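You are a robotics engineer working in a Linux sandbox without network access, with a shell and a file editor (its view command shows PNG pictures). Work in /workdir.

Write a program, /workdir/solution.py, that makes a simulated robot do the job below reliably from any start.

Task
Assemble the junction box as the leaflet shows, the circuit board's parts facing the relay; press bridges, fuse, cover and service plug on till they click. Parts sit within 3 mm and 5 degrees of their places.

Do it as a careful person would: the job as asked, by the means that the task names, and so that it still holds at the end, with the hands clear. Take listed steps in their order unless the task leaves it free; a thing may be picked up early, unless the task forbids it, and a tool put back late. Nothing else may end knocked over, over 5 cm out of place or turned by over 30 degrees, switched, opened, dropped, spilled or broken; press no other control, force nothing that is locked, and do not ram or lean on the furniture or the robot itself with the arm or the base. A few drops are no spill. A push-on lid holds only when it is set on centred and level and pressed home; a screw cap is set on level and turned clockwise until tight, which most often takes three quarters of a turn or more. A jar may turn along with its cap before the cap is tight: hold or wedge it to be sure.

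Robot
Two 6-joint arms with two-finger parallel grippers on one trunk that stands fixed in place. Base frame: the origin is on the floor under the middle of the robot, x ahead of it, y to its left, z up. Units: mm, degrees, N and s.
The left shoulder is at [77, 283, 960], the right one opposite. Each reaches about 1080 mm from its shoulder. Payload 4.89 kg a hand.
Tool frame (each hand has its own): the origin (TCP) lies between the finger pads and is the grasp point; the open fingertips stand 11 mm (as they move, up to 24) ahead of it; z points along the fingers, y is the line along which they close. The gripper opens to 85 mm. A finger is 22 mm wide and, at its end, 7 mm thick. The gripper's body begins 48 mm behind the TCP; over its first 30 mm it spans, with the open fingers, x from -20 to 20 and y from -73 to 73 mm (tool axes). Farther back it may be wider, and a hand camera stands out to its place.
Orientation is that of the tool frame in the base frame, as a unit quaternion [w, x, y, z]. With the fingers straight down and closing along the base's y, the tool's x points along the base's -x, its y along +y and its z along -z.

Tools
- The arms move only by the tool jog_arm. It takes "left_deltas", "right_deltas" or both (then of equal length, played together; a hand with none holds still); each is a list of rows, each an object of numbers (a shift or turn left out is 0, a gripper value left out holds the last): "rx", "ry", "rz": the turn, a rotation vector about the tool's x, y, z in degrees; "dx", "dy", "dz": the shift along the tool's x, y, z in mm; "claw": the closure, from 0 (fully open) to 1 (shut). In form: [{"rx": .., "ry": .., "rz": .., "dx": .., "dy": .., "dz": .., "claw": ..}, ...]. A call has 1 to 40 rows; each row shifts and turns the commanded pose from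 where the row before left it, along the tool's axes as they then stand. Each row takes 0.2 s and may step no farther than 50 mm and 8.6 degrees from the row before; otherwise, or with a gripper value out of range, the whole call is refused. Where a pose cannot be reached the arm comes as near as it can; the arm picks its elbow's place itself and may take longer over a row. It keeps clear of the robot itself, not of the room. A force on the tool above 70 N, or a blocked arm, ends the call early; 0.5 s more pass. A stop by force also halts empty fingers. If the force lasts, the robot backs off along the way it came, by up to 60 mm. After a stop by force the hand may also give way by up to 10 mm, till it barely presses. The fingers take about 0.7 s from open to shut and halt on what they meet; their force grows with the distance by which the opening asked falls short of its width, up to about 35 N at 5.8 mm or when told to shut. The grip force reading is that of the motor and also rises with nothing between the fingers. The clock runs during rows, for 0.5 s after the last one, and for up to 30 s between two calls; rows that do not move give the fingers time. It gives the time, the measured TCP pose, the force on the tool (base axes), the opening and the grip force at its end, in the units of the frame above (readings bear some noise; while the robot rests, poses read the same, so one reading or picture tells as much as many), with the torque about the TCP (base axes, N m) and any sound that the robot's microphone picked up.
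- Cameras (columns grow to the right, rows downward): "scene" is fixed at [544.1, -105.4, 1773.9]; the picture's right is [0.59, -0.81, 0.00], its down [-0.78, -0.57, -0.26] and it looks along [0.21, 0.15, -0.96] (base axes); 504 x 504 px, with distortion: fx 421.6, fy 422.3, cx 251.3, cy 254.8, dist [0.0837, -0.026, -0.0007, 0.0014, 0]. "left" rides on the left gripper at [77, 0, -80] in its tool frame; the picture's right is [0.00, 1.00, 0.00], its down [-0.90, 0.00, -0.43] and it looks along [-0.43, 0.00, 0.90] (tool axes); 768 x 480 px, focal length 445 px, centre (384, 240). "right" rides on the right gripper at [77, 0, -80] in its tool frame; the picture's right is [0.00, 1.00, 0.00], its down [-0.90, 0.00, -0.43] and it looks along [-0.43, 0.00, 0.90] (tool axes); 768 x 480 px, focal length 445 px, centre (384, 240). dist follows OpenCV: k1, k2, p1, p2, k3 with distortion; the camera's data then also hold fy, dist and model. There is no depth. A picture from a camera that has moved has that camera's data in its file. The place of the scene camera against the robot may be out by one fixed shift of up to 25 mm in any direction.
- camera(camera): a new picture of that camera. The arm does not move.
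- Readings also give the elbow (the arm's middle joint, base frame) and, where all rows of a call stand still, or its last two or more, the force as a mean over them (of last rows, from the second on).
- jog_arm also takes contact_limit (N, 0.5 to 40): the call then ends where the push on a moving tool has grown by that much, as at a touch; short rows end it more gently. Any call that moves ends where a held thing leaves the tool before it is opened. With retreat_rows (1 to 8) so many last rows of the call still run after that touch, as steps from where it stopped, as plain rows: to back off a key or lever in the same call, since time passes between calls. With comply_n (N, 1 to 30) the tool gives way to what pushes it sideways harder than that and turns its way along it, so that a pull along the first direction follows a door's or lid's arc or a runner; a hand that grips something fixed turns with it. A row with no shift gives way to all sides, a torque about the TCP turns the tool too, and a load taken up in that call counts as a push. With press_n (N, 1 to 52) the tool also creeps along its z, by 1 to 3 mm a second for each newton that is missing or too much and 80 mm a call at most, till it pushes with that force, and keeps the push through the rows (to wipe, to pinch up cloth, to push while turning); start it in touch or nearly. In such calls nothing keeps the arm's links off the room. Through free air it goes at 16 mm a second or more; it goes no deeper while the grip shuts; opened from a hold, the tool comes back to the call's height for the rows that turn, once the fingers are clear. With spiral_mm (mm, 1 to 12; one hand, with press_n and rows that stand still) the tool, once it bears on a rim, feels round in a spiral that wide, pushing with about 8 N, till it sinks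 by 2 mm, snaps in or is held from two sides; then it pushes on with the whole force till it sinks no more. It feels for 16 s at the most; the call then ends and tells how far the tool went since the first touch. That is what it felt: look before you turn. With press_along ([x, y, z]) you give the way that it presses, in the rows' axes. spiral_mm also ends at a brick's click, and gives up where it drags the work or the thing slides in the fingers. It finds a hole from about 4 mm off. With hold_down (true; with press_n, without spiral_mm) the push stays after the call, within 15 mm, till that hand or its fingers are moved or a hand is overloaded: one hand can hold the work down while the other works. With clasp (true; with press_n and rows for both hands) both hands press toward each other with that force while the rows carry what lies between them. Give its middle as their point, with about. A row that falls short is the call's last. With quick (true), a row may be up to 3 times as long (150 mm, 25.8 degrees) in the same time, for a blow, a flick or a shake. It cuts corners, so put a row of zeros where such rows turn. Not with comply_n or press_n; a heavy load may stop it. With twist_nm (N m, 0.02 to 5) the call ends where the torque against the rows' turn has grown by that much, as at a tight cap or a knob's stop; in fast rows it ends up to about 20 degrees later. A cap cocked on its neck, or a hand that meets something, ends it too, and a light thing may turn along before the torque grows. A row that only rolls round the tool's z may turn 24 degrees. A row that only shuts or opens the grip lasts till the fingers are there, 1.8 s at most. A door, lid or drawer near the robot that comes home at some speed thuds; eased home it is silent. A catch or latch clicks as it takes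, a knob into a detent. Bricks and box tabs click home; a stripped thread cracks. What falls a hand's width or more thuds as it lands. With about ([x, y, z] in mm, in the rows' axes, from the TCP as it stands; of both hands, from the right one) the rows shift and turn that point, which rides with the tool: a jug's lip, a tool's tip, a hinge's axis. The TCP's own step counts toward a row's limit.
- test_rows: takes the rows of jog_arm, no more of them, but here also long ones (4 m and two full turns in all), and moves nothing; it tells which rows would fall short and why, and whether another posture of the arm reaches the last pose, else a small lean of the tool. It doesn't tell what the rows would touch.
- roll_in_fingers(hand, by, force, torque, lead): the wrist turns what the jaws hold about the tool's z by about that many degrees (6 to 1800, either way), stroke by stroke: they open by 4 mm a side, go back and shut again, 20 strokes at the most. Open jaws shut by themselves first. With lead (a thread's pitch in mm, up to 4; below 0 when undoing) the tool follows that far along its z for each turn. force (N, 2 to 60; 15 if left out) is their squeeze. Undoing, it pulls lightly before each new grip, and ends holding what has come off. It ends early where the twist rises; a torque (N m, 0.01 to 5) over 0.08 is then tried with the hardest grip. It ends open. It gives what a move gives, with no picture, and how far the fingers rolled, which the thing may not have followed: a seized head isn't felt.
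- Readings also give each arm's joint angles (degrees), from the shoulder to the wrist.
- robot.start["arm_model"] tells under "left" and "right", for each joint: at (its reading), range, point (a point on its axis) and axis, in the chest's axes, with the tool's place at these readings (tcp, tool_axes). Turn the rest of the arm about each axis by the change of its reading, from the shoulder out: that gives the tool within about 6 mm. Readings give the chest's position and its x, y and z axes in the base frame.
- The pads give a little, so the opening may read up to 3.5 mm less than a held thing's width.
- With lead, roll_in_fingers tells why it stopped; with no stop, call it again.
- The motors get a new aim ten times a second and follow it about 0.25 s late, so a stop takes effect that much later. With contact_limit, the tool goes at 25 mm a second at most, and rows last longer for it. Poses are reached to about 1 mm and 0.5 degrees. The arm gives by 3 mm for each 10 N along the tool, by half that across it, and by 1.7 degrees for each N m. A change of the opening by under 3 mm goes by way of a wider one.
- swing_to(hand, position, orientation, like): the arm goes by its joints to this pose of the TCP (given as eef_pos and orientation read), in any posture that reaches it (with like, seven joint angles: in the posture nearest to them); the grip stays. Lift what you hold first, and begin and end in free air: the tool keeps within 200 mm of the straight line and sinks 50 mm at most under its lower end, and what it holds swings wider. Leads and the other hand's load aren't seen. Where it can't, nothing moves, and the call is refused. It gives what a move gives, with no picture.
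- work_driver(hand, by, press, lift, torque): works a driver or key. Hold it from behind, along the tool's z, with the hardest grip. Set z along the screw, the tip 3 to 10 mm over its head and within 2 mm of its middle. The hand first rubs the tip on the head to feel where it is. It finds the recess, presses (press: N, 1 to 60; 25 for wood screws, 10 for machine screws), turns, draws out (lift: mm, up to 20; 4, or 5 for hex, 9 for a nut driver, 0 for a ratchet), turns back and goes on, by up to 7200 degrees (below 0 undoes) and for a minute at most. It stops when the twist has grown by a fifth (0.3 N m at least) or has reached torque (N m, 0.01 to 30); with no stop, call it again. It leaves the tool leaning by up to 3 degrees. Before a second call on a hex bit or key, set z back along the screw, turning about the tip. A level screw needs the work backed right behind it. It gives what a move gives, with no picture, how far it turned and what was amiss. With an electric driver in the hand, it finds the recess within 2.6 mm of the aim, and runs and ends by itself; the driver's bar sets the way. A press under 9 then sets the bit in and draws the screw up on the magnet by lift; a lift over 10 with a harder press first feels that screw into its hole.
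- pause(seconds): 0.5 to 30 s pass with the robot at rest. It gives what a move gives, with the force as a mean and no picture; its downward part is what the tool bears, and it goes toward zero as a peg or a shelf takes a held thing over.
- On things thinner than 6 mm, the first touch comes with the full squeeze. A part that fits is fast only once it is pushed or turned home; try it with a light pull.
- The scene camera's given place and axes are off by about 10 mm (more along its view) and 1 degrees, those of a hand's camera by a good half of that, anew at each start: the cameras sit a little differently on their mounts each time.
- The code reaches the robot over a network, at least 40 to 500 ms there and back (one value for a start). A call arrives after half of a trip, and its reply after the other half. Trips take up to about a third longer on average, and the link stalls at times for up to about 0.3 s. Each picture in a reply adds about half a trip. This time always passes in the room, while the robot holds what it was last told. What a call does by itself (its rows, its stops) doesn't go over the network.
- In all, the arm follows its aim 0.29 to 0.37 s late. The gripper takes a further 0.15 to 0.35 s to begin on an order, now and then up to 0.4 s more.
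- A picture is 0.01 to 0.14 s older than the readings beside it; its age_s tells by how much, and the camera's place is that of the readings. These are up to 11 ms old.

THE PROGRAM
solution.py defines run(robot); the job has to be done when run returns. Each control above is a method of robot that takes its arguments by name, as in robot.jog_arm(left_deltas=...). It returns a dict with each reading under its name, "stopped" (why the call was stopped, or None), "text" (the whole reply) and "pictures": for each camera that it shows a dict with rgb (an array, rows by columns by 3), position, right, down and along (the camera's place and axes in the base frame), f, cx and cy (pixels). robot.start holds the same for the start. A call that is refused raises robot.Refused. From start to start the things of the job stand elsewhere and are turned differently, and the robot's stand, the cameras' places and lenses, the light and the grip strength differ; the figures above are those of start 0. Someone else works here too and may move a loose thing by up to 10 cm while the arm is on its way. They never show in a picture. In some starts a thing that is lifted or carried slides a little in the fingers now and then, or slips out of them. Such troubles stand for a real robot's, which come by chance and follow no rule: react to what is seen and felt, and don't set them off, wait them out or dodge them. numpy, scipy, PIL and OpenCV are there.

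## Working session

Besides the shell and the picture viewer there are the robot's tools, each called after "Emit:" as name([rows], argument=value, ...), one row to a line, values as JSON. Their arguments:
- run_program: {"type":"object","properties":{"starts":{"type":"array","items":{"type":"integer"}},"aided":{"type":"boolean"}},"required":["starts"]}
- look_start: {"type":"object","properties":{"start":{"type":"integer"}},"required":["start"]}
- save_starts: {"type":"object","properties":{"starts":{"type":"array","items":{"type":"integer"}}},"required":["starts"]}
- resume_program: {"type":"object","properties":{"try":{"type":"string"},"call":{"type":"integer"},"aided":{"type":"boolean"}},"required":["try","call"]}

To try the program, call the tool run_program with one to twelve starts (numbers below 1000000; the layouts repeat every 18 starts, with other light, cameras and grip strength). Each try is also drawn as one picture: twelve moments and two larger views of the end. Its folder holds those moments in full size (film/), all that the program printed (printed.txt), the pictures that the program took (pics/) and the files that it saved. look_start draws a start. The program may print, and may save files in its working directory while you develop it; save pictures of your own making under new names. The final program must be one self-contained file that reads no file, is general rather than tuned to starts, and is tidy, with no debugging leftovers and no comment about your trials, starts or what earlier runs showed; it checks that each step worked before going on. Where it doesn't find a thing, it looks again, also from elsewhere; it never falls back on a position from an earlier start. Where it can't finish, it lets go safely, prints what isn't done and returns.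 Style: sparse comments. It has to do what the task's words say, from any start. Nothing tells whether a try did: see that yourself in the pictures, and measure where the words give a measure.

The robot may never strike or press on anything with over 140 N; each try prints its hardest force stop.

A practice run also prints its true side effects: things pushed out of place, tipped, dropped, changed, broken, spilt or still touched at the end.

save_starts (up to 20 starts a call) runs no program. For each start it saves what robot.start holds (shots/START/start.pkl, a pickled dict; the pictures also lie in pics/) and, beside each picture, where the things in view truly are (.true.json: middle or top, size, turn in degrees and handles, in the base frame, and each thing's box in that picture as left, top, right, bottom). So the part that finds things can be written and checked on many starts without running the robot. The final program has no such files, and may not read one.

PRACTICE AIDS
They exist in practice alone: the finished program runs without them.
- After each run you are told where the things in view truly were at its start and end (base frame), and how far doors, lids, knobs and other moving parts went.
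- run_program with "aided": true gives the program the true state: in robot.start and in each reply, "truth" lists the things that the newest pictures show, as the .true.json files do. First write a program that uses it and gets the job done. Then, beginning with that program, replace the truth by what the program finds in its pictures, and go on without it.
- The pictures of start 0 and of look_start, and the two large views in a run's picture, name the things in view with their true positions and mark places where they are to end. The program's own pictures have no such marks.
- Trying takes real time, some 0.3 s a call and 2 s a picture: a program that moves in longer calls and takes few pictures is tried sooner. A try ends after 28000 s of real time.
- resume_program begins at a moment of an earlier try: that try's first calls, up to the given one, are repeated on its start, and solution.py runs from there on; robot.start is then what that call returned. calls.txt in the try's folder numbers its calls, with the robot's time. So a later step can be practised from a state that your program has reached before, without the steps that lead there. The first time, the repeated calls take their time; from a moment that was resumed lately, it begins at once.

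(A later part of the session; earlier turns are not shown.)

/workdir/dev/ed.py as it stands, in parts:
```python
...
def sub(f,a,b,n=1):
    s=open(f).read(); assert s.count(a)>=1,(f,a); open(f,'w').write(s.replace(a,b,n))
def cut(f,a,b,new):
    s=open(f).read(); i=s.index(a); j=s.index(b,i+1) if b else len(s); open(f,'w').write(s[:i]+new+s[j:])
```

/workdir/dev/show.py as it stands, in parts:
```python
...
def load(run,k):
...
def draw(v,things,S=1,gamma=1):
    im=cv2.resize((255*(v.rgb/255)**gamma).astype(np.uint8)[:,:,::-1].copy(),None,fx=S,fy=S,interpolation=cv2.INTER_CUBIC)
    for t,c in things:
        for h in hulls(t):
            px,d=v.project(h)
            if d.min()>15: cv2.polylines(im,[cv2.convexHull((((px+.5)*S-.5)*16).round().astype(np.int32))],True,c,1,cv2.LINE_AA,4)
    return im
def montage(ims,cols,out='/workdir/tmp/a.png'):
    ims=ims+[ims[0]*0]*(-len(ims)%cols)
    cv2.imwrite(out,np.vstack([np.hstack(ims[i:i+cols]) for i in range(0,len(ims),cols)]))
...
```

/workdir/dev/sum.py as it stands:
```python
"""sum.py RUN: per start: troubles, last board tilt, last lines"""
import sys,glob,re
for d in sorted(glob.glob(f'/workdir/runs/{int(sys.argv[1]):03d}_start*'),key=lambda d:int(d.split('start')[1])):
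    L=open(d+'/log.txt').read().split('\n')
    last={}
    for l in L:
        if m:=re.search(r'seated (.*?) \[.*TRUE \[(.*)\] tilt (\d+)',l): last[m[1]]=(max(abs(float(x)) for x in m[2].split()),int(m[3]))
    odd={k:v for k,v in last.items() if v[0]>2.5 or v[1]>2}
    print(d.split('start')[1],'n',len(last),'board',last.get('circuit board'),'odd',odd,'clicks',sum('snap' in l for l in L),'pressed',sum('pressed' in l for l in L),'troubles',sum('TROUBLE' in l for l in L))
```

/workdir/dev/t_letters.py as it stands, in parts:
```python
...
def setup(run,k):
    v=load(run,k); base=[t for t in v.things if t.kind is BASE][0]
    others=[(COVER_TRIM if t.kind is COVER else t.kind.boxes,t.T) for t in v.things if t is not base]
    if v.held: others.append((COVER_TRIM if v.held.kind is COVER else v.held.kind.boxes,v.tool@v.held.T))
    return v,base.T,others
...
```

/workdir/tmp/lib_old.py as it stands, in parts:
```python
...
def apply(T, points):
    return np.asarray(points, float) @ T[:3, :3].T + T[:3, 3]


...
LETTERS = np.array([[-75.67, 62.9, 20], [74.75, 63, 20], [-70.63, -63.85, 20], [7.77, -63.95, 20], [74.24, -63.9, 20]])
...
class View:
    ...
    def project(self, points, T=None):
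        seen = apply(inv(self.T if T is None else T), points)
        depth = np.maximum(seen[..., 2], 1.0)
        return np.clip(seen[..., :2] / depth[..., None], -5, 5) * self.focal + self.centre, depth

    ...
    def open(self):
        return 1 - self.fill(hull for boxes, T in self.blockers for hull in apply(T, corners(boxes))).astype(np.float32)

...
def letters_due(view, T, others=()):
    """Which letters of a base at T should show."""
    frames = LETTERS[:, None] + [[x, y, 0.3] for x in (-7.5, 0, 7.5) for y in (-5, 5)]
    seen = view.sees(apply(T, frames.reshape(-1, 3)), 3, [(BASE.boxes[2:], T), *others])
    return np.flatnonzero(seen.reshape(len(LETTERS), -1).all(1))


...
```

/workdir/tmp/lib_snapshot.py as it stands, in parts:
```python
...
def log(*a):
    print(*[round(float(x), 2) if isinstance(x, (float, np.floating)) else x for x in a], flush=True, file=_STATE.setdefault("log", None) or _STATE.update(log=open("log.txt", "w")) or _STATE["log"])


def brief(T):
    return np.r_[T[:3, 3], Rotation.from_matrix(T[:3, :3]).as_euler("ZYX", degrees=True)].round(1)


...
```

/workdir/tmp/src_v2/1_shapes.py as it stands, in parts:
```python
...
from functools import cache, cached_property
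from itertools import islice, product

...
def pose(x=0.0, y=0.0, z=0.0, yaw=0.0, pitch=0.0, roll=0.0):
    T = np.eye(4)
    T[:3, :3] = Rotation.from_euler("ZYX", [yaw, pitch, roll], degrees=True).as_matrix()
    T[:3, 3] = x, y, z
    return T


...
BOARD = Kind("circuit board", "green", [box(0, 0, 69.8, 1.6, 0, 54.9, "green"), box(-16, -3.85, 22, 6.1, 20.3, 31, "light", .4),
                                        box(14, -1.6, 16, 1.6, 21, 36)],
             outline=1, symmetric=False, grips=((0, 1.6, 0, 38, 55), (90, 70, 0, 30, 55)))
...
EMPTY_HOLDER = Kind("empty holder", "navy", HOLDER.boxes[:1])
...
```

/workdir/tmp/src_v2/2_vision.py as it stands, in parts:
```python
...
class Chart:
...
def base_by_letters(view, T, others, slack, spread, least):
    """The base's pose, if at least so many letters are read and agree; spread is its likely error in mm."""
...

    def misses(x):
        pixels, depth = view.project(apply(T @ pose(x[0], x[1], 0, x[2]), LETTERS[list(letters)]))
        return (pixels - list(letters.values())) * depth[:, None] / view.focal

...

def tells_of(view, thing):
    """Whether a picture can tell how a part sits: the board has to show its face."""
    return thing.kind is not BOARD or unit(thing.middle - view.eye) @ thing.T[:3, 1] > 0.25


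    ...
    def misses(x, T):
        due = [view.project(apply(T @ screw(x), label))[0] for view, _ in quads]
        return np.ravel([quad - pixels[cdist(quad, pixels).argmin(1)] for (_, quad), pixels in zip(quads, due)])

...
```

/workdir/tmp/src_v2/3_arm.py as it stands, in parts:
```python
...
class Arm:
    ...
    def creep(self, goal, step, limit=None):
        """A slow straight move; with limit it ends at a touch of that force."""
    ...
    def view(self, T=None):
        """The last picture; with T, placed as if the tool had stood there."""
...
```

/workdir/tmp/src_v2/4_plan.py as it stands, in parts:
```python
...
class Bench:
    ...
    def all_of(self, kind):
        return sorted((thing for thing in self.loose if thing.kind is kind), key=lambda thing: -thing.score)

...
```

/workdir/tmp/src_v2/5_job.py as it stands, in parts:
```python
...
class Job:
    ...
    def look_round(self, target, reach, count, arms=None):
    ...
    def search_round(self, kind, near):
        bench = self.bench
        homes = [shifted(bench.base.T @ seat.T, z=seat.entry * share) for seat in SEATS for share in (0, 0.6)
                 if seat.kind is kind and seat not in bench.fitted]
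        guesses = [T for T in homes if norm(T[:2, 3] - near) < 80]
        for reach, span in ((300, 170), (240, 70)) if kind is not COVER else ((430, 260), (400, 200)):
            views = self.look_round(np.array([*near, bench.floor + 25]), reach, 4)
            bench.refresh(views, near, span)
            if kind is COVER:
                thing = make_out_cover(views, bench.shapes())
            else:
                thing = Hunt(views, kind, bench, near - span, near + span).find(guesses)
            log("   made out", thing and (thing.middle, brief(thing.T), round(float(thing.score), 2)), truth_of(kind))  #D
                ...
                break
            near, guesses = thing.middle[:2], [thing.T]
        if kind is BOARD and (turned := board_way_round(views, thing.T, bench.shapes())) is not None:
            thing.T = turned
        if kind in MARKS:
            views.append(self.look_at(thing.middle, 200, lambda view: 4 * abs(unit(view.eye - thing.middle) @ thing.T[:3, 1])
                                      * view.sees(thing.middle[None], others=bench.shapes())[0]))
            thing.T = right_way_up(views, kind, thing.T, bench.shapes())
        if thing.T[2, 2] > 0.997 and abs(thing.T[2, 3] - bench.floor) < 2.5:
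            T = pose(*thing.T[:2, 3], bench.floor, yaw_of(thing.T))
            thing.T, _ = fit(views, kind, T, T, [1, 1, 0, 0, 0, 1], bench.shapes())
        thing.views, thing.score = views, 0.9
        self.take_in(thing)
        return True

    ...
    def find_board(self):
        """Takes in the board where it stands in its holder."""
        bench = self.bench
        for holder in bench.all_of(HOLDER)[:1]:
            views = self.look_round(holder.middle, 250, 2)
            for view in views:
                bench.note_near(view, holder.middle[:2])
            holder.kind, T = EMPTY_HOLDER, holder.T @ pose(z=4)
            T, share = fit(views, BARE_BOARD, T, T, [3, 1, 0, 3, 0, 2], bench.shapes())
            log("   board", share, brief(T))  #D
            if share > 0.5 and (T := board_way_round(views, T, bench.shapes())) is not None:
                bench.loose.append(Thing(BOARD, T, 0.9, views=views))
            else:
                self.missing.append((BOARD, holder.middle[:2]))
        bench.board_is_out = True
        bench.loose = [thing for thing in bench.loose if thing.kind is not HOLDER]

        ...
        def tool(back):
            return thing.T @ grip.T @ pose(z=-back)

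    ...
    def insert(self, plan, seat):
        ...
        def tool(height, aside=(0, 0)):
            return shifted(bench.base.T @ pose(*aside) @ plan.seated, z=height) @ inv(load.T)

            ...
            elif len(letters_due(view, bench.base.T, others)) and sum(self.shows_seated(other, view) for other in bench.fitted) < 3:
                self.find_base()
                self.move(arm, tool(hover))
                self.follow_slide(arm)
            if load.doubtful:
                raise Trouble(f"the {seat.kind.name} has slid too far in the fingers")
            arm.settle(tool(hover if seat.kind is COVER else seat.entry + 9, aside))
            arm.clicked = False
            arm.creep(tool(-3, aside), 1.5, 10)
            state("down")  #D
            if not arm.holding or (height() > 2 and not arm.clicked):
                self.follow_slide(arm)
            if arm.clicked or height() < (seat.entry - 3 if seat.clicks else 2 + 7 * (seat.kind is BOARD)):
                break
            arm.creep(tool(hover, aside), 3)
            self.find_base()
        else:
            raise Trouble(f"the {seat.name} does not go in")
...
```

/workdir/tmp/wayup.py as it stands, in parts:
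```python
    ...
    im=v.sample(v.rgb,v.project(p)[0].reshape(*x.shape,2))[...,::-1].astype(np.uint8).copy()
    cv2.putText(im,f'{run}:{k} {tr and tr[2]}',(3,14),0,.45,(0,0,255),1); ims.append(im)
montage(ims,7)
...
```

```bash
cd /workdir; python3 dev/sum.py 36 | cut -c1-90; echo; grep -v -E "maybe|measured|  thing" runs/036_start308/log.txt | awk '/contactor K1 (left|right)/{p=1} p' | sed 's/^ *//' | awk '/^\[look/{l=$2; next} {print l": "$0}' | cut -c1-190 | head -70
```

```text
300 n 10 board (0.6, 1) odd {} clicks 5 pressed 0 troubles 2
301 n 10 board (1.6, 1) odd {} clicks 5 pressed 0 troubles 0
302 n 10 board (1.1, 1) odd {} clicks 5 pressed 0 troubles 0
303 n 10 board (1.3, 0) odd {} clicks 5 pressed 0 troubles 1
304 n 10 board (1.6, 1) odd {} clicks 5 pressed 0 troubles 0
305 n 10 board (1.5, 1) odd {} clicks 5 pressed 0 troubles 0
306 n 10 board (1.3, 1) odd {} clicks 5 pressed 0 troubles 6
307 n 10 board (0.5, 1) odd {} clicks 5 pressed 0 troubles 1
308 n 10 board (1.4, 1) odd {} clicks 5 pressed 0 troubles 11
309 n 10 board (0.8, 1) odd {} clicks 5 pressed 0 troubles 0
310 n 10 board (0.8, 1) odd {} clicks 5 pressed 0 troubles 0
311 n 10 board (0.9, 1) odd {} clicks 5 pressed 0 troubles 0

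: contactor K1 left grip 0 direct [ 632.9 -151.   740.2   86.9    0.     0. ]
20: gap 36.2 force [0.3 0.6 0.1] off [ 0.1 -0.9  0.1  0.1 -0.2 -0.1]
21: lifted None 36.2 [-0.6 -0.2 -1.8]
22: hold 0.0 0.85 [0.85] TRUE [-0.3 -0.6 -0.5] tilt 0
22: TROUBLE the contactor slipped out
22: stopped stopped in row 12 (left hand): the held thing left the tool; the commanded pose  [ 0.5  0.5 -0.3] 0.0 [ -6.8 -24.3   6.1   9.8  -0.1   0.2]
22: TROUBLE the left arm was stopped on its way
22: contactor K1 right grip 0 direct [ 629.6 -269.2  740.2  111.1    0.     0. ]
24: gap 35.9 force [0.4 0.1 0.3] off [ 0.6  0.3  0.4  0.2  0.3 -0.2]
25: lifted None 35.9 [-0.8  0.8 -1.8]
26: hold 0.0 0.99 [0.99] TRUE [-0.3 -0.1 -0. ] tilt 0
27: hold 0.0 0.99 [0.99] TRUE [-0.2 -0.1  0.1] tilt 0
27: hover base [0.2 0.1 0.  0.  0.  0. ] 1
27: down [-0.2  0.1  0.   0.2  0.2  0.1] [ 1.7 -0.4  2.4] 35.9  
28: base [ 0.  -0.2  0.  -0.1  0.   0. ] 4
28: seated contactor K1 [-0.2  0.3 -0.5  0.1  0.   0.2] 0.84 TRUE [-0.1 -0.9 -0.7] tilt 0
29: base [-0.3 -0.2  0.   0.   0.   0. ] 4
33: made out None TRUE [([697.0, 151.0, 774.0], 88.0, 0), ([696.0, -2.0, 774.0], -28.0, 124)]
45: made out None TRUE [([697.0, 151.0, 774.0], 88.0, 0), ([696.0, -2.0, 774.0], -28.0, 124)]
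49: made out None TRUE [([697.0, 151.0, 774.0], 88.0, 0), ([696.0, -2.0, 774.0], -28.0, 124)]
53: made out None TRUE [([697.0, 151.0, 774.0], 88.0, 0), ([696.0, -2.0, 774.0], -28.0, 124)]
57: made out None TRUE [([697.0, 151.0, 774.0], 88.0, 0), ([696.0, -2.0, 774.0], -28.0, 124)]
57: TROUBLE no contactor was found
58: base [ 0.2  0.1  0.  -0.   0.   0. ] 4
62: made out None TRUE [([697.0, 151.0, 774.0], 88.0, 0), ([696.0, -2.0, 774.0], -28.0, 124)]
74: made out None TRUE [([697.0, 151.0, 774.0], 88.0, 0), ([696.0, -2.0, 774.0], -28.0, 124)]
78: made out None TRUE [([697.0, 151.0, 774.0], 88.0, 0), ([696.0, -2.0, 774.0], -28.0, 124)]
82: made out None TRUE [([697.0, 151.0, 774.0], 88.0, 0), ([696.0, -2.0, 774.0], -28.0, 124)]
86: made out None TRUE [([697.0, 151.0, 774.0], 88.0, 0), ([696.0, -2.0, 774.0], -28.0, 124)]
86: TROUBLE no contactor was found
87: base [ 0.1 -0.1  0.  -0.   0.   0. ] 4
91: made out None TRUE [([697.0, 151.0, 774.0], 88.0, 0), ([696.0, -2.0, 774.0], -28.0, 124)]
103: made out None TRUE [([697.0, 151.0, 774.0], 88.0, 0), ([696.0, -2.0, 774.0], -28.0, 124)]
107: made out None TRUE [([697.0, 151.0, 774.0], 88.0, 0), ([696.0, -2.0, 774.0], -28.0, 124)]
111: made out None TRUE [([697.0, 151.0, 774.0], 88.0, 0), ([696.0, -2.0, 774.0], -28.0, 124)]
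115: made out None TRUE [([697.0, 151.0, 774.0], 88.0, 0), ([696.0, -2.0, 774.0], -28.0, 124)]
115: TROUBLE no contactor was found
116: base [0. 0. 0. 0. 0. 0.] 4
120: made out None TRUE [([697.0, 151.0, 774.0], 88.0, 0), ([696.0, -2.0, 774.0], -28.0, 124)]
132: made out None TRUE [([697.0, 151.0, 774.0], 88.0, 0), ([696.0, -2.0, 774.0], -28.0, 124)]
136: made out None TRUE [([697.0, 151.0, 774.0], 88.0, 0), ([696.0, -2.0, 774.0], -28.0, 124)]
140: made out None TRUE [([697.0, 151.0, 774.0], 88.0, 0), ([696.0, -2.0, 774.0], -28.0, 124)]
144: made out None TRUE [([697.0, 151.0, 774.0], 88.0, 0), ([696.0, -2.0, 774.0], -28.0, 124)]
144: TROUBLE no contactor was found
145: base [ 3.6 -2.9  0.  -2.8  0.   0. ] 4
149: made out None TRUE [([697.0, 151.0, 774.0], 88.0, 0), ([696.0, -2.0, 774.0], -28.0, 124)]
161: made out None TRUE [([697.0, 151.0, 774.0], 88.0, 0), ([696.0, -2.0, 774.0], -28.0, 124)]
165: made out None TRUE [([697.0, 151.0, 774.0], 88.0, 0), ([696.0, -2.0, 774.0], -28.0, 124)]
169: made out None TRUE [([697.0, 151.0, 774.0], 88.0, 0), ([696.0, -2.0, 774.0], -28.0, 124)]
173: made out None TRUE [([697.0, 151.0, 774.0], 88.0, 0), ([696.0, -2.0, 774.0], -28.0, 124)]
173: TROUBLE no contactor was found
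174: base [-4.1  3.2  0.   2.8  0.   0. ] 4
178: made out None TRUE [([697.0, 151.0, 774.0], 88.0, 0), ([696.0, -2.0, 774.0], -28.0, 124)]
190: made out None TRUE [([697.0, 151.0, 774.0], 88.0, 0), ([696.0, -2.0, 774.0], -28.0, 124)]
194: made out None TRUE [([697.0, 151.0, 774.0], 88.0, 0), ([696.0, -2.0, 774.0], -28.0, 124)]
198: made out None TRUE [([697.0, 151.0, 774.0], 88.0, 0), ([696.0, -2.0, 774.0], -28.0, 124)]
202: made out None TRUE [([697.0, 151.0, 774.0], 88.0, 0), ([696.0, -2.0, 774.0], -28.0, 124)]
202: TROUBLE no contactor was found
203: base [-0.1 -0.3  0.   0.   0.   0. ] 4
207: made out None TRUE [([697.0, 151.0, 774.0], 88.0, 0), ([696.0, -2.0, 774.0], -28.0, 124)]
219: made out None TRUE [([697.0, 151.0, 774.0], 88.0, 0), ([696.0, -2.0, 774.0], -28.0, 124)]
223: made out None TRUE [([697.0, 151.0, 774.0], 88.0, 0), ([696.0, -2.0, 774.0], -28.0, 124)]
227: made out None TRUE [([697.0, 151.0, 774.0], 88.0, 0), ([696.0, -2.0, 774.0], -28.0, 124)]
231: made out None TRUE [([697.0, 151.0, 774.0], 88.0, 0), ([696.0, -2.0, 774.0], -28.0, 124)]
231: TROUBLE no contactor was found
232: base [ 3.6 -2.8  0.  -2.6  0.   0. ] 4
236: made out None TRUE [([697.0, 151.0, 774.0], 88.0, 0), ([696.0, -2.0, 774.0], -28.0, 124)]
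248: made out None TRUE [([697.0, 151.0, 774.0], 88.0, 0), ([696.0, -2.0, 774.0], -28.0, 124)]
252: made out None TRUE [([697.0, 151.0, 774.0], 88.0, 0), ([696.0, -2.0, 774.0], -28.0, 124)]
256: made out None TRUE [([697.0, 151.0, 774.0], 88.0, 0), ([696.0, -2.0, 774.0], -28.0, 124)]
```

```bash
cd /workdir && cat > dev/lg2.sh <<'EOF'
#!/bin/bash
# lg2.sh RUN START FROM_REGEX N
grep -v -E "maybe|  thing" /workdir/runs/0$1_start$2/log.txt | sed 's/^ *//' | awk '/^\[look/{l=$2; next} {print l": "$0}' | awk "/$3/{p=1} p" | cut -c1-${5:-170} | head -$4
EOF
chmod +x dev/lg2.sh; dev/lg2.sh 36 306 "circuit board (left|right)" 48 | grep -v "way round"; echo; dev/lg2.sh 36 300 "circuit board (left|right)" 34 | grep -v -E "measured|way round"
```

```text
131: circuit board left grip 0 direct [968.2 422.3 740.9 -87.    0.    0. ]
132: measured [966.8 423.9 740.9 -87.    0.    0. ] share 0.43 moved [-1.7 -1.3  0.   0.   0.   0. ]
132: TROUBLE the circuit board is not where it was
133: base [0.2 0.  0.  0.  0.  0. ] 3
137: made out None TRUE [([965.0, 422.0, 771.0], -87.0, 3)]
149: made out (array([965.38, 422.08, 773.33]), array([971.5, 421.8, 746.4, -86.3,  -1.5,   6.4]), 0.47) TRUE [([965.0, 422.0, 771.0], -87.0, 3)]
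153: made out (array([966.06, 422.05, 770.5 ]), array([970.5, 422.3, 743.2, -87. ,   0. ,   2.9]), 0.73) TRUE [([965.0, 422.0, 771.0], -87.0, 3)]
153: circuit board left grip 0 direct [968.8 422.3 740.9 -87.4   0.    0. ]
154: measured [966.9 421.2 740.9 -86.9   0.    0. ] share 0.7 moved [ 1.  -2.   0.   0.5  0.   0. ]
154: measured [967.8 422.5 740.9 -87.7   0.    0. ] share 0.48 moved [-0.3 -1.   0.  -0.3  0.   0. ]
154: TROUBLE the circuit board is not where it was
155: base [-0.2  0.   0.   0.   0.   0. ] 3
159: made out None TRUE [([965.0, 422.0, 771.0], -87.0, 3)]
171: made out None TRUE [([965.0, 422.0, 771.0], -87.0, 3)]
171: TROUBLE no circuit board was found
172: base [ 0. -0.  0. -0.  0.  0.] 3
176: made out None TRUE [([965.0, 422.0, 771.0], -87.0, 3)]
188: made out (array([965.14, 422.16, 773.29]), array([970.7, 422.1, 746.2, -86.4,  -0.8,   5.3]), 0.54) TRUE [([965.0, 422.0, 771.0], -87.0, 3)]
192: made out (array([966.  , 422.04, 770.89]), array([970.4, 422.3, 743.6, -87. ,   0.1,   2.8]), 0.74) TRUE [([965.0, 422.0, 771.0], -87.0, 3)]
192: circuit board left grip 0 direct [970.4 422.3 743.6 -87.    0.1   2.8]
193: measured [970.1 422.5 743.7 -85.1  -0.    2.2] share 0.66 moved [-0.2 -0.3  0.1  1.9 -0.  -0.6]
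193: measured [970.3 422.5 744.3 -86.7   0.3   3.3] share 0.66 moved [-0.2 -0.   0.7  0.3  0.2  0.5]
194: measured [969.8 422.5 744.3 -87.2   0.3   2.9] share 0.89 moved [-0.  -0.5 -0.  -0.5 -0.  -0.4]
194: measured [970.2 422.5 744.4 -86.8   0.2   3.2] share 0.75 moved [-0.  -0.1  0.1 -0.1 -0.1 -0.1]
194: gap 1.5 force [ 0.6 -0.1 -0.4] off [ 0.3 -0.1 -0.1  0.  -0.2  0.1]
195: lifted None 1.5 [-0.2  0.1  0.2]
196: hold -0.5 0.47 [0.46] TRUE [ 0.2 -0.3 -0.2] tilt 3
197: hold -1.5 0.27 [0.27] TRUE [-0.4 -0.2  0. ] tilt 0
197: hover base [ 0.2 -0.2  0.   0.   0.   0. ] 1
197: down [-0.3  0.2 -1.1 -0.1  0.2 -0.1] [ 0.2 -0.2  3.2] 1.5  
197: rocked 10.8 [ 1.  10.  61.1] 6.7 37.3 [-1.4 -1.   0.2] False
197: rocked -2.4 [ 0.7 -1.6 61.5] 6.3 37.3 [ 1.1 -0.3  0.6] False
198: base [-0.   0.1  0.   0.   0.   0. ] 3
198: seated circuit board [ 0.2  0.6  0.1 -0.   0.   1.8] 0.79 TRUE [ 0.7 -0.7 -1.3] tilt 1
199: base [ 0. -0.  0. -0.  0.  0.] 3
199: seated circuit board [ 0.3  0.6  0.1 -0.1  0.   1.8] 0.8 TRUE [ 0.7 -0.7 -1.3] tilt 1
199: seated contactor K1 [-0.1 -0.2  0.   0.1 -0.   0.1] 0.98 TRUE [ 0.6 -0.4 -1.4] tilt 0
199: seated contactor K2 [ 0.2 -0.1 -0.  -0.1  0.   0.1] 1.0 TRUE [ 0.8  0.  -1.4] tilt 0
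199: seated bridge at K1 [ 0.1 -0.2 -0.   0.   0.  -0. ] 0.92 TRUE [-0.  -0.2 -0.2] tilt 0
199: seated bridge at K2 [ 0.  -0.2 -0.1  0.   0.  -0. ] 0.95 TRUE [ 0.4 -0.2 -0.2] tilt 0
199: seated fuse [ 0.1 -0.4  0.   0.1  0.2 -0.4] 0.81 TRUE [ 0.5 -0.1 -0.9] tilt 0
199: seated resistor [-0.1  0.  -0.1  0.1 -0.  -0. ] 0.95 TRUE [-0.1 -0.6 -0.9] tilt 0
199: seated relay [ 0.2 -0.3  0.2 -0.   0.   0. ] 0.67 TRUE [ 0.   0.1 -0.9] tilt 0
199: cover left grip 0 direct [834.8 460.8 740.9 -81.3   0.    0. ]

66: circuit board left grip 0 direct [ 923.2  259.7  744.1 -105.3   -0.     3.4]
68: gap 1.5 force [0.7 0.6 0.4] off [-0.2 -0.5 -1.   0.2 -0.   0.2]
69: lifted None 1.5 [ 0.5 -0.4  0.4]
70: hold 0.0 0.83 [0.83] TRUE [0.  0.2 1. ] tilt 3
71: hold 5.0 0.9 [0.18] TRUE [ 0.3  0.2 -4.8] tilt 1
71: hover base None 0
71: down [-1.8  0.7  7.   0.1  0.1  0.1] [ 0.5  0.3 -0.1] 1.5 15 (left hand): the force on the tool ch 
72: hold -4.0 0.83 [0.24] TRUE [-0.1 -1.1  1.3] tilt 7
73: base [-0.4 -0.1  0.   0.1  0.   0. ] 3
74: hold -0.5 0.73 [0.73] TRUE [ 0.3 -2.  -2.6] tilt 7
74: hover base None 0
74: down [-0.   0.6  7.6  0.1  0.1 -0.2] [ 0.1 -0.5  1.3] 1.5 14 (left hand): the force on the tool ch 
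75: hold -3.5 0.73 [0.22] TRUE [ 0.2 -2.1 -1.4] tilt 11
76: base [-0.   0.1  0.  -0.   0.   0. ] 3
77: hold 0.0 0.65 [0.65] TRUE [ 0.1 -1.7 -4.5] tilt 11
77: hover base None 0
77: down [-0.3  1.1  9.7  0.2 -0.  -0.1] [-0.7 -0.5  0.1] 1.5 13 (left hand): the force on the tool ch 
78: hold 0.0 0.78 [0.78] TRUE [ 0.4 -1.9 -3.8] tilt 11
79: base [-0.1  0.2  0.   0.   0.   0. ] 3
80: hold 9.5 0.64 [0.47] TRUE [  0.7  -1.9 -10.5] tilt 10
80: hover base None 0
80: down [-0.6 -0.  15.8  0.3 -0.1 -0. ] [0.1 1.  0.4] 1.5 9 (left hand): the force on the tool cha 
81: hold 9.0 0.68 [0.57] TRUE [  0.6  -1.9 -10.7] tilt 11
82: base [ 0.1 -0.1  0.  -0.   0.   0. ] 3
83: hold 11.5 0.61 [0.14] TRUE [  0.1  -2.3 -12.7] tilt 10
83: hover base None 0
83: down [ 2.   0.2  5.7  0.  -0.1 -0.2] [-0.8  1.4 -0.3] 1.5 16 (left hand): the force on the tool ch 
84: hold -1.0 0.69 [0.47] TRUE [ 0.6 -1.4  0.6] tilt 11
84: rocked 15.1 [ 3.3 13.8 78.5] 6.9 54.0 [-0.8  0.8  0.6] False
84: rocked -2.6 [ 3.3 -3.2 78.6] 6.9 54.0 [-0.4 -0.2  0.2] False
```

```bash
cd /workdir && dev/lg2.sh 36 306 "seated relay" 12; dev/lg2.sh 36 300 "^84: rocked" 22 | grep -v -E "measured|way round"; dev/lg2.sh 36 308 "made out .array" 16 | grep -v measured; python3 - <<'EOF'
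import sys; sys.path.insert(0,'dev')
from show import *
ims=[]
for run,k in (('36.308',30),('36.308',31),('36.308',145),('36.306',76),('36.306',77),('36.306',81)):
    v=load(run,k); im=draw(v,[],1,.8); cv2.putText(im,f'{run}:{k}',(5,22),0,.7,(0,0,255),2); ims.append(cv2.resize(im,None,fx=.8,fy=.8,interpolation=cv2.INTER_AREA))
montage(ims,3)
EOF
```

```text
74: seated relay [ 0.1 -0.4  0.1  0.1  0.   0. ] 0.62 TRUE [-0.3  0.  -0.9] tilt 0
76: board 0.48 [970.2 422.1 744.9  94.8   0.1  -5. ]
77: base [ 0.3 -0.2  0.  -0.   0.   0. ] 3
81: made out None TRUE [([965.0, 422.0, 771.0], -87.0, 3)]
93: made out None TRUE [([965.0, 422.0, 771.0], -87.0, 3)]
93: TROUBLE no circuit board was found
94: base [-0.6 -0.1  0.  -0.   0.   0. ] 3
98: made out None TRUE [([965.0, 422.0, 771.0], -87.0, 3)]
110: made out None TRUE [([965.0, 422.0, 771.0], -87.0, 3)]
110: TROUBLE no circuit board was found
111: base [0.1 0.1 0.  0.  0.  0. ] 3
115: made out None TRUE [([965.0, 422.0, 771.0], -87.0, 3)]
84: rocked 15.1 [ 3.3 13.8 78.5] 6.9 54.0 [-0.8  0.8  0.6] False
84: rocked -2.6 [ 3.3 -3.2 78.6] 6.9 54.0 [-0.4 -0.2  0.2] False
85: base [ 0.2 -0.3  0.   0.   0.   0. ] 3
85: seated circuit board [-0.1 -1.1  0.2 -0.   0.  -5.5] 0.16 TRUE [ 2.2 -3.1  6.5] tilt 11
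86: base [-0.1  0.2  0.  -0.   0.   0. ] 3
86: seated circuit board [ 0.2 -0.4  0.1 -0.1  0.  -2. ] 0.15 TRUE [ 2.1 -3.2  6.5] tilt 11
87: base [-0.1 -0.2  0.   0.1  0.   0. ] 3
87: seated circuit board [ 0.  -0.6  0.1 -0.  -0.  -3.6] 0.24 TRUE [ 2.3 -3.3  6.5] tilt 11
87: TROUBLE the circuit board is not in its seat
88: base [-0.2  0.3  0.  -0.   0.   0. ] 3
92: made out (array([746.43, -22.88, 779.56]), array([751.2, -26.8, 752.6, -75.8, -10.5,   1.4]), 0.71) TRUE [([746.0, -22.0, 782.0], -76.0, 11)]
92: circuit board right grip 0 direct [751.2 -26.8 752.6 -75.8 -10.5   1.4]
94: gap 1.7 force [-1.   0.2 -0.2] off [-0.3  0.   0.2  0.   0.  -0.1]
95: lifted None 1.7 [ 0.   0.  -0.1]
265: made out (array([696.11,  -1.03, 774.06]), array([676.9,   9.8, 788.8, -28.2, -56.1, 179. ]), 0.44) TRUE [([697.0, 151.0, 774.0], 88.0, 0), ([696.0, -2.0, 774.0], -2
269: made out (array([695.98,  -1.39, 774.16]), array([676.9,   9.4, 789.1, -28.2, -55.8, 178.9]), 0.55) TRUE [([697.0, 151.0, 774.0], 88.0, 0), ([696.0, -2.0, 774.0], -2
269: contactor K2 left grip 84 staged [676.9   9.4 789.1 -28.2 -55.8 178.9]
271: gap 35.8 force [ 0.9 -0.8  0.9] off [-0.1  0.4  0.4  0.2  0.1  0.1]
272: lifted None 35.8 [-0.3  0.  -1.4]
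273: hold 0.0 0.95 [0.95] TRUE [-0.6  0.6  0.4] tilt 124
274: hold 0.0 0.84 [0.84] TRUE [ 0.3 -0.  -0.8] tilt 89
274: set down [ 0.2 -0.4  0.8  0.1  0.  -0.1]
275: base [ 0.2 -0.3  0.  -0.   0.   0. ] 4
279: made out (array([ 630.37, -119.08,  762.23]), array([ 617. , -141.9,  762.1,   78.1,   89.7,   18.5]), 0.94) TRUE [([697.0, 151.0, 774.0], 88.0, 0), ([630.0, -120.0,
279: contactor K2 left grip 40 staged [ 617.  -141.9  762.1   78.1   89.7   18.5]
```

View /workdir/tmp/a.png

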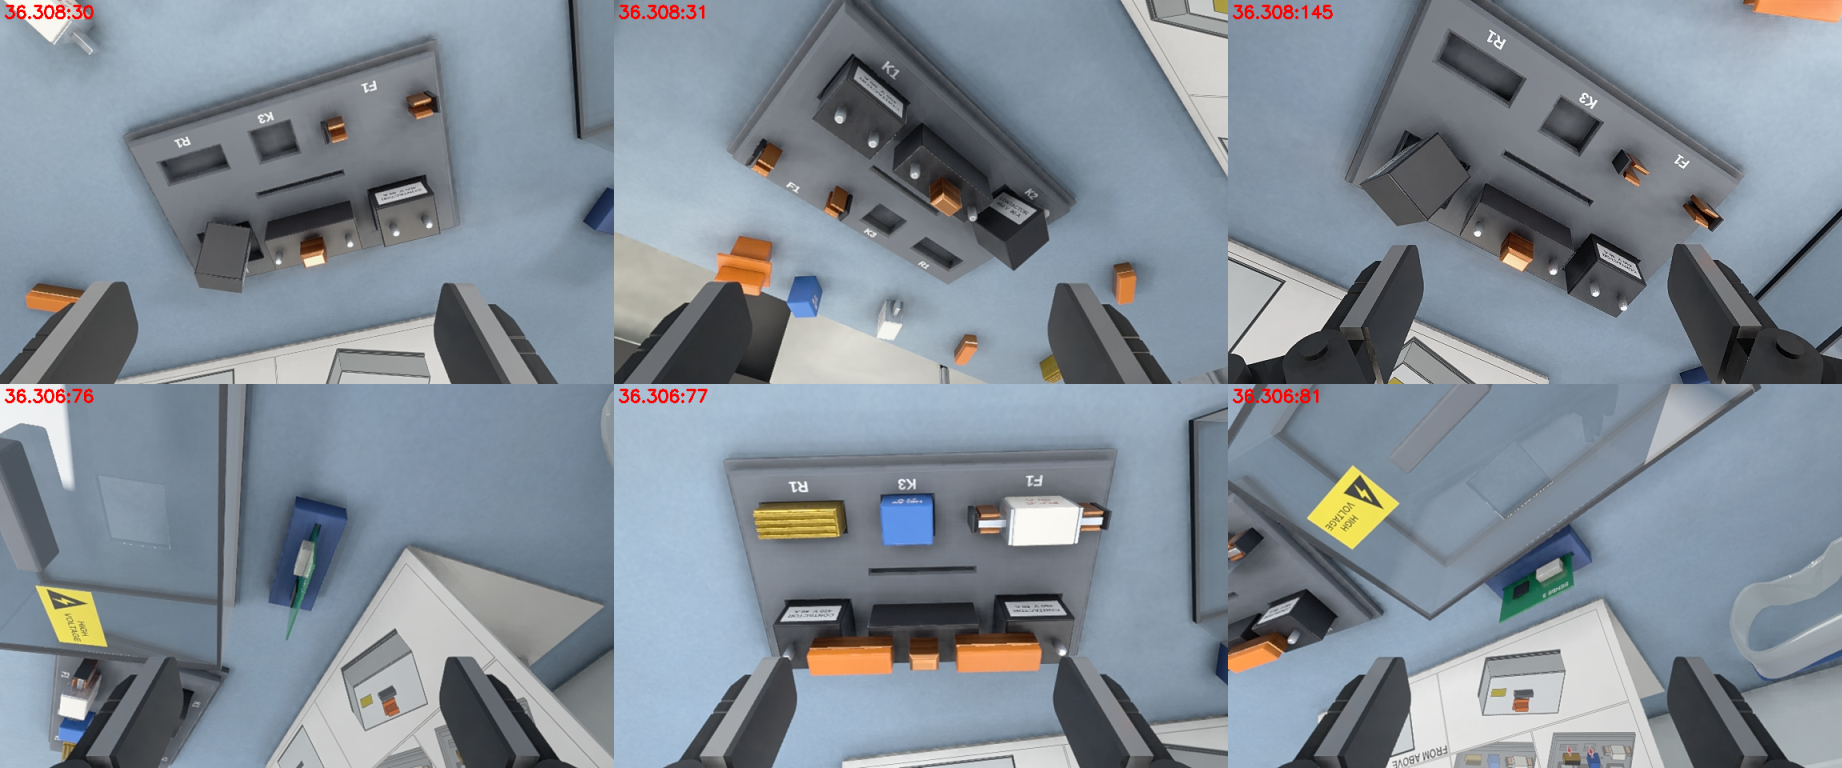

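```bash
cd /workdir && sed -n '/^def strays/,$p' src/2_vision.py; cat dev/t_hunt.py
```

```text
def strays(view, kind, floor, known):
    """Two pictures, above 0 where the body and the light marks of a stray part may be, below where they are not."""
    scale = view.focal / (view.eye[2] - floor)
    mask, grey, light = view.mask(kind.colour), view.mask("black"), view.tones[..., 2]
    around, weight = (cv2.GaussianBlur(image * np.maximum(grey, 0.05), (0, 0), 14 * scale) for image in (light, 1))
    contrast = np.clip((light - around / weight) / 0.5, -1, 1)
    body = 1.6 * mask - 0.6
    if kind in (CONTACTOR, FUSE):
        # The room beyond the bench is as grey as these, and so are the base and glare on the cover, where only contrast tells.
        beyond = cv2.morphologyEx(cv2.medianBlur(grey, 5), cv2.MORPH_OPEN, np.ones((int(90 * scale),) * 2, np.uint8))
        base, cover = (view.fill(hull for thing in known if thing.kind is large for hull in hulls(thing, 2)) for large in (BASE, COVER))
        telling = -contrast - 0.1 if kind is CONTACTOR else np.clip(2.5 * contrast - 0.6, -0.6, 1)
        body = np.where(mask * (base + cover * (light > -0.2)) > 0, telling,
                        body - mask * cv2.dilate(beyond, np.ones((int(40 * scale),) * 2, np.uint8)))
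    signs = np.dstack([body, np.where(grey > 0, contrast, -0.6)]).astype(np.float32)
    for thing in known:
        for hull in hulls(thing, 1.5)[2 * (thing.kind is BASE):] if thing.kind is not COVER else ():
            covered = view.fill([hull]) > 0
            if covered.any() and mask[covered].mean() > 0.4:
                signs[covered & (mask > 0)] = 0
    return signs * view.open[..., None]


def relief(floor, low, high, known):
    """How high the known things stand between two corners, by the millimetre; all are drawn a little slim."""
    layers = [(hull[:, 2].max(), hull[:, 2].max(), hull) for thing in known for hull in hulls(thing)]
    layers += [(floor + 20, floor + 8, apply(thing.T @ seat.T, corners(seat.kind.boxes)[0])) for thing in known for seat in SEATS
               if thing.kind is BASE and not seat.clicks]
    heights = np.full(np.int32(high - low)[::-1], floor, np.float32)
    for _, height, hull in sorted(layers, key=lambda layer: layer[0]):
        cv2.fillConvexPoly(heights, cv2.convexHull(np.int32(hull[:, :2] - low)), height)
    return cv2.erode(heights, np.ones((5, 5), np.uint8))


class Hunt:
    """The search for a part in any pose between two corners."""

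    def __init__(self, views, kind, bench, low, high):
        floor, known = bench.floor, bench.things
        self.views, self.kind, self.known = views, kind, known
        self.signs = [strays(view, kind, floor, known) for view in views]
        self.corner, self.relief = low - 200, relief(floor, low - 200, high + 200, known)
        self.middle = kind.patches[0].mean(0)
        cell = max(3.5, np.max(high - low) / 200)
        grid = np.stack(np.meshgrid(*(np.arange(a, b, cell) for a, b in zip([*low, floor + 1], [*high, floor + 150]))), -1)
        rows = grid.reshape(len(grid), -1, 3)
        votes = sum(view.sample(cv2.GaussianBlur(signs[..., 0], (0, 0), cell / 3 * view.focal / (view.eye[2] - floor)),
                                view.project(rows)[0]) for view, signs in zip(views, self.signs))
        free = (self.depths(rows) < 0) * (bench.inland(grid[:, :, 0]) > -10).repeat(grid.shape[2], 1)
        votes = (np.maximum(votes - 0.8, 0) * free).reshape(grid.shape[:3])
        mass = gaussian_filter(votes, np.sort(np.ptp(kind.patches[0], axis=0))[1] / 3 / cell, mode="constant").max(2)
        self.places, self.mass = grid[:, :, 0].reshape(-1, 3), mass.ravel()
        for base in (thing for thing in known if thing.kind is BASE and kind is CONTACTOR):
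            self.mass += 0.5 * (distance(BASE.boxes[:1], apply(inv(base.T), self.places)) < 5)

    def rule_out(self, place, radius):
        self.mass[norm(self.places[:, :2] - place[:2], axis=1) < radius] = 0

    def likely_places(self):
        while self.mass.max() > 0.03:
            yield (place := self.places[self.mass.argmax(), :2])
            self.rule_out(place, 130)

    def find(self, guesses):
        """The part, if it shows well enough; where one place proves false, the next is tried."""
        for _ in range(3):
            if self.mass.max() > 0.03:
                thing = self.best(guesses)
                if thing.score > 0.42:
                    return thing
                self.rule_out(thing.middle, 60)
        return None

    def depths(self, points):
        return self.views[0].sample(self.relief, points[..., :2] - self.corner) - points[..., 2]

    def rate(self, poses, blur):
        """How much of the stray colour each pose covers and how little else, in square millimetres; and its whole area."""
        middles, areas, marks = self.kind.patches
        points, areas = ride(poses, middles), areas @ poses[:, :3, :3].transpose(0, 2, 1)
        total = whole = 0
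        for view, signs in zip(self.views, self.signs):
            facing = np.maximum(areas @ unit(view.eye - poses[:, :3, 3])[..., None], 0)[..., 0] * (1 + 2 * marks)
            seen = view.sample(cv2.GaussianBlur(signs, (0, 0), blur), view.project(points)[0])
            total, whole = total + (facing * np.where(marks, seen[..., 1], seen[..., 0])).sum(1), whole + facing.sum(1)
        return total, whole

    def placed(self, turns, middles):
        """Poses that are let down till they touch."""
        poses = np.tile(np.eye(4), (len(turns), 1, 1))
        poses[:, :3, :3], poses[:, :3, 3] = turns, middles - turns @ self.middle
        poses[:, 2, 3] += self.depths(ride(poses, self.kind.skin)).max(1)
        return poses

    def wobble(self, T):
        """By how much the part's middle would sink if it tipped."""
        tips = np.vstack([angle * np.eye(3) for angle in (0, 10, -10, 25, -25, 45, -45)])
        turns = T[:3, :3] @ Rotation.from_rotvec(tips, degrees=True).as_matrix()
        heights = ride(self.placed(turns, apply(T, self.middle)), self.middle[None])[:, 0, 2]
        return heights[0] - heights.min()

    def flat(self, T):
        """The nearest pose in which the part lies on a face."""
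        axis = T[:3, abs(T[2, :3]).argmax()]
        turn = Rotation.align_vectors([UP], [axis * np.sign(axis[2])])[0].as_matrix() @ T[:3, :3]
        return self.placed(turn[None], apply(T, self.middle))[0]

    def climb(self, poses, spreads, chance):
        for spread in spreads:
            steps = spread * chance.normal(size=(len(poses), 20, 6)) * (chance.random((len(poses), 20, 6)) < np.linspace(0, 1, 20)[:, None])
            turns = Rotation.from_rotvec(2.5 * steps[..., 3:].reshape(-1, 3), degrees=True).as_matrix() @ np.repeat(poses[:, :3, :3], 20, 0)
            tries = self.placed(turns, (ride(poses, self.middle[None]) + steps[..., :3]).reshape(-1, 3))
            poses = tries[self.rate(tries, 1 + spread)[0].reshape(-1, 20).argmax(1) + 20 * np.arange(len(poses))]
        return poses[np.argsort(-self.rate(poses, 1)[0])]

    def rough_poses(self):
        """Climbs from random poses, and again from each quarter turn of the best, since boxes look alike from all sides."""
        chance, count, quarters = np.random.default_rng(0), 12000, Rotation.create_group("O").as_matrix()
        spreads = np.tile([[0, 0, 1, 1], [.1, .1, 1, 1], [0, 0, 1, 1], [1, 1, 1, 1]], (count // 4, 1))
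        turns = Rotation.from_quat(chance.normal(size=(count, 4)) * spreads).as_matrix()
        turns[2::4] = turns[2::4] @ chance.choice(quarters, count // 4)
        poses = self.placed(turns, chance.choice(self.places, count, p=self.mass / self.mass.sum()))
        poses = self.climb(poses[np.argsort(-self.rate(poses, 5)[0])[:70]], np.geomspace(5, 1, 9), chance)[:3]
        poses = self.placed((poses[:, None, :3, :3] @ quarters).reshape(-1, 3, 3), np.repeat(ride(poses, self.middle[None])[:, 0], 24, 0))
        return self.climb(poses, np.geomspace(3, 0.5, 7), chance)

    def best(self, guesses):
        """The likeliest pose, by colour, by edges and by what can bear it."""
        kind, poses, found = self.kind, [], []
        for T in (T for rough in self.rough_poses() for T in (rough, self.flat(rough))):
            twins = [T, T @ pose(yaw=180)] if kind.symmetric else [T]
            if len(poses) < 12 and all(max(apart(twin, other)) > 12 for twin in twins for other in poses):
                poses.append(T)
        area = self.rate(poses[0][None], 1)[1][0]
        others = [(thing.kind.boxes, thing.T) for thing in self.known if thing.kind is not COVER]
        for k, T in enumerate([*guesses, *poses]):
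            for freedom in (2.0, 1.0):
                T, share = fit(self.views, kind, T, T @ pose(*self.middle), freedom * np.repeat([1, 100 / (kind.radius + 10)], 3), others)
            gap = abs(self.depths(ride(T[None], kind.skin)).max())
            unlikely = (np.clip(gap - 1, 0, 5) + np.clip(self.wobble(T) - 0.5, 0, 2)) * (k >= len(guesses))
            cover = self.rate(T[None], 1)[0][0] / area
            found.append(Thing(kind, T, (share + cover) / 2 - 0.02 * unlikely + 0.04 * T[2, 2]))
            log("      maybe", found[-1].middle.round(1), brief(T)[3:], "share", share, "cover", cover, "gap", gap, "score", found[-1].score)  #D
        return max(found, key=lambda thing: thing.score)
"""t_hunt.py [regex] : errors of Hunt on tmp/cases2"""
import sys,time,io,re,os; os.environ['OMP_NUM_THREADS']='1'; os.environ['OPENBLAS_NUM_THREADS']='1'; sys.path.insert(0,'/workdir/dev')
from crop import *
import lib
from multiprocessing import Pool
cv2.setNumThreads(0)
def one(a):
    lib._STATE['log']=io.StringIO()
    name,run,ks=a.split(':'); kind=next(k for n,k in KINDS.items() if name in n); i,j=map(int,ks.split('-'))
    V=[load(run,k) for k in range(i,j+1)]; known=V[-1].things; floor=V[0].meta['floor']
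    v=V[0]; near=v.eye+v.T[:3,2]*(floor+25-v.eye[2])/v.T[2,2]
    t=time.time(); b=Bench(); b.floor,b.loose,b.outline=floor,known,np.array([[300,-900],[1300,-900],[1300,900],[300,900.]]); h=Hunt(V,kind,b,near[:2]-170,near[:2]+170)
    T=[t for v in V for t in truth(v,kind.name) if not any(k.kind is kind and norm(k.middle-t['centre'])<8 for k in known)][:1]
    if not T: return a+' no truth',0
    T=T[0]; th=h.find([])
    if not th: return a+' NONE',1
    tilt=np.degrees(np.arccos(th.T[2,2])); e=norm(th.middle-T['centre']); et=min(abs(tilt-T['tilt']),abs(180-tilt-T['tilt']))
    bad=e>3 or et>7
    return f"{a} e {e:.1f} tilt {tilt:.0f}/{T['tilt']:.0f} s {th.score:.2f} {time.time()-t:.0f}s"+(' BAD' if bad else ''),bad
cs=[c for c in open('/workdir/tmp/cases2').read().split() if re.search(sys.argv[1] if len(sys.argv)>1 else '',c)]
with Pool(2) as p: R=p.map(one,cs,1)
print('\n'.join(r[0] for r in R if r[1] or len(R)<15)); print('bad',sum(r[1] for r in R),'of',len(R))
```

```bash
cd /workdir && grep -h "^   board " runs/02[5-9]_*/log.txt runs/03*/log.txt | awk '{print $2}' | sort -n | tr '\n' ' '; echo; python3 - <<'EOF'
import sys,re; sys.path.insert(0,'dev'); sys.path.insert(0,'tmp')
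from t_letters import *
import lib_old
for k in (145,232):
    v,T,others=setup('36.308',k)
    for f in (lib_old.read_letters,read_letters):
        got=f(v,T,others,5); print(k,letters_due(v,T,others),{int(j):((p-v.project(apply(T,LETTERS[j]))[0])*v.project(apply(T,LETTERS[j]))[1]/v.focal).round(1) for j,p in got.items()})
best=[];cur=[]
for l in open('runs/036_start308/log.txt'):
    if 'maybe' in l:
        n=[float(x) for x in re.findall(r'-?\d+\.?\d*',l)]; cur.append(n)
    elif 'made out' in l:
        near=[n for n in cur if norm(np.array(n[:3])-[696,-2,774])<25]
        if near: b=max(near,key=lambda n:n[-1]); best.append((round(norm(np.array(b[:3])-[696,-2,774]),1),b[-4],b[-3],b[-1]))
        else: best.append(None)
        cur=[]
print([tuple(map(float,b)) if b else None for b in best[:44]])
EOF
```

```text
0.48 0.49 0.52 0.53 0.56 0.56 0.56 0.57 0.57 0.59 0.59 0.6 0.61 0.62 0.62 0.64 0.64 0.66 0.67 0.68 0.68 0.68 0.73 0.73 0.73 0.75 0.75 0.75 0.76 0.76 0.77 0.77 0.78 0.79 0.79 0.81 0.81 0.81 0.83 0.83 0.84 0.84 0.84 0.87 0.87 0.88 0.89 0.9 0.9 0.91 0.91 0.92 0.92 0.94 0.95 0.96 0.96 0.96 0.97 0.98 1.0 
145 [1 2 3 4] {1: array([-4.6, -8. ]), 2: array([0.2, 0.3]), 3: array([0.1, 0.2]), 4: array([0.2, 0.3])}
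145 [1 2 3 4] {1: array([-4.6, -8. ]), 2: array([0.2, 0.3]), 3: array([0.1, 0.2]), 4: array([0.2, 0.3])}
232 [1 2 3 4] {2: array([ 0.1, -0. ]), 3: array([-0.1, -0.1]), 4: array([-0.2, -0.2])}
232 [1 2 3 4] {1: array([-4.5, -7.6]), 2: array([ 0.1, -0. ]), 3: array([-0.1, -0.1]), 4: array([-0.2, -0.2])}
[None, None, None, (0.7, 0.9, 0.19, 0.38), None, None, None, None, (0.9, 0.89, 0.19, 0.37), None, (21.9, 0.19, 0.05, 0.12), None, None, (0.6, 0.88, 0.21, 0.38), None, (18.6, 0.21, 0.01, 0.05), None, None, (0.6, 0.93, 0.19, 0.4), (8.3, 0.2, 0.03, 0.16), (24.5, 0.28, 0.08, 0.08), None, None, (0.8, 0.92, 0.13, 0.36), (9.6, 0.2, 0.01, 0.14), (0.8, 0.89, 0.21, 0.4), None, None, None, None, (13.3, 0.2, 0.04, 0.03), None, None, (0.7, 0.91, 0.19, 0.39), (5.7, 0.2, 0.01, 0.15), (13.3, 0.28, 0.05, 0.16), None, None, None, (10.4, 0.18, 0.03, 0.15), (1.0, 0.9, 0.2, 0.44), (0.6, 0.88, 0.26, 0.55), None, None]
```

```bash
cd /workdir && PYTHONPATH=dev python3 - <<'EOF'
from ed import *
cut(V,'''    def misses(x):
        pixels, depth = view.project(apply(T @ pose(x[0], x[1], 0, x[2]), LETTERS[list(letters)]))''','def tells_of','''    def misses(x, some):
        pixels, depth = view.project(apply(T @ pose(x[0], x[1], 0, x[2]), LETTERS[list(some)]))
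        return (pixels - [letters[k] for k in some]) * depth[:, None] / view.focal

    for count in range(len(letters), least - 1, -1):
        results = {some: least_squares(lambda x: np.r_[misses(x, some).ravel() / 0.3, x / [1, 1, 0.4] / spread], np.zeros(3))
                   for some in combinations(letters, count)}
        if agreed := [result for some, result in results.items() if norm(misses(result.x, some), axis=1).max() < 1.2]:
            x, y, yaw = min(agreed, key=lambda result: result.cost).x
            return T @ pose(x, y, 0, yaw)
    return None


''')
sub(S,"from itertools import ","from itertools import combinations, ")
sub(V,"(share + cover) / 2 - 0.02 * unlikely + 0.04 * T[2, 2]","(share + cover) / 2 + max(share - 0.75, 0) - 0.02 * unlikely + 0.04 * T[2, 2]")
sub(J,"views = self.look_round(holder.middle, 250, 2)","views = self.look_round(holder.middle, 250, 3)")
sub(J,"if share > 0.5 and (T := board_way_round","if share > 0.35 and (T := board_way_round")
sub(J,'''        guesses = [T for T in homes if''','''        homes += [holder.T @ pose(z=4, yaw=turn) for holder in bench.all_of(EMPTY_HOLDER) for turn in (0, 180) if kind is BOARD]
        guesses = [T for T in homes if''')
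sub(J,"        if thing.T[2, 2] > 0.997 and abs","        if kind is not BOARD and thing.T[2, 2] > 0.997 and abs")
sub(J,"            arm.creep(tool(-3, aside), 1.5, 10)\n","            arm.creep(tool(-3, aside), *((0.8, 4) if seat.kind is BOARD else (1.5, 10)))\n")
EOF
head -22 src/1_shapes.py; python3 dev/build.py lib; python3 - <<'EOF'
import sys; sys.path.insert(0,'dev')
from t_letters import *
for k in (145,232):
    v,T,others=setup('36.308',k); print(brief(inv(T)@base_by_letters(v,T,others,5,5,2)))
EOF
echo "contactor:36.308:30-33 contactor:36.308:54-57 contactor:36.308:59-62 contactor:36.308:88-91 contactor:36.308:112-115" >> tmp/cases2; time timeout 570 python3 dev/t_hunt.py
```

```text
"""Assembles the junction box: finds each part in the pictures, seats it and checks the seat."""
from collections import Counter
from dataclasses import dataclass
from functools import cache, cached_property
from itertools import combinations, islice, product

import cv2
import numpy as np
from numpy.linalg import inv, norm
from scipy.ndimage import gaussian_filter
from scipy.optimize import least_squares
from scipy.sparse import coo_matrix
from scipy.sparse.csgraph import dijkstra
from scipy.spatial.distance import cdist
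from scipy.spatial.transform import Rotation


class Trouble(Exception):
    """A step did not work and has to be begun again."""


# ---------------------------------------------------------------- poses (4 x 4, mm and degrees)
2214 lines
[-0.3  0.1  0.   0.   0.   0. ]
[ 0.1 -0.1  0.   0.   0.   0. ]
circuit:26.4:147-150 e 3.6 tilt 9/9 s 0.53 6s BAD
circuit:26.6:73-76 NONE
contactor:36.308:30-33 NONE
contactor:36.308:54-57 NONE
contactor:36.308:59-62 NONE
contactor:36.308:112-115 NONE
bad 6 of 44
real	3m10.222s
user	5m26.143s
sys	0m39.828s
```

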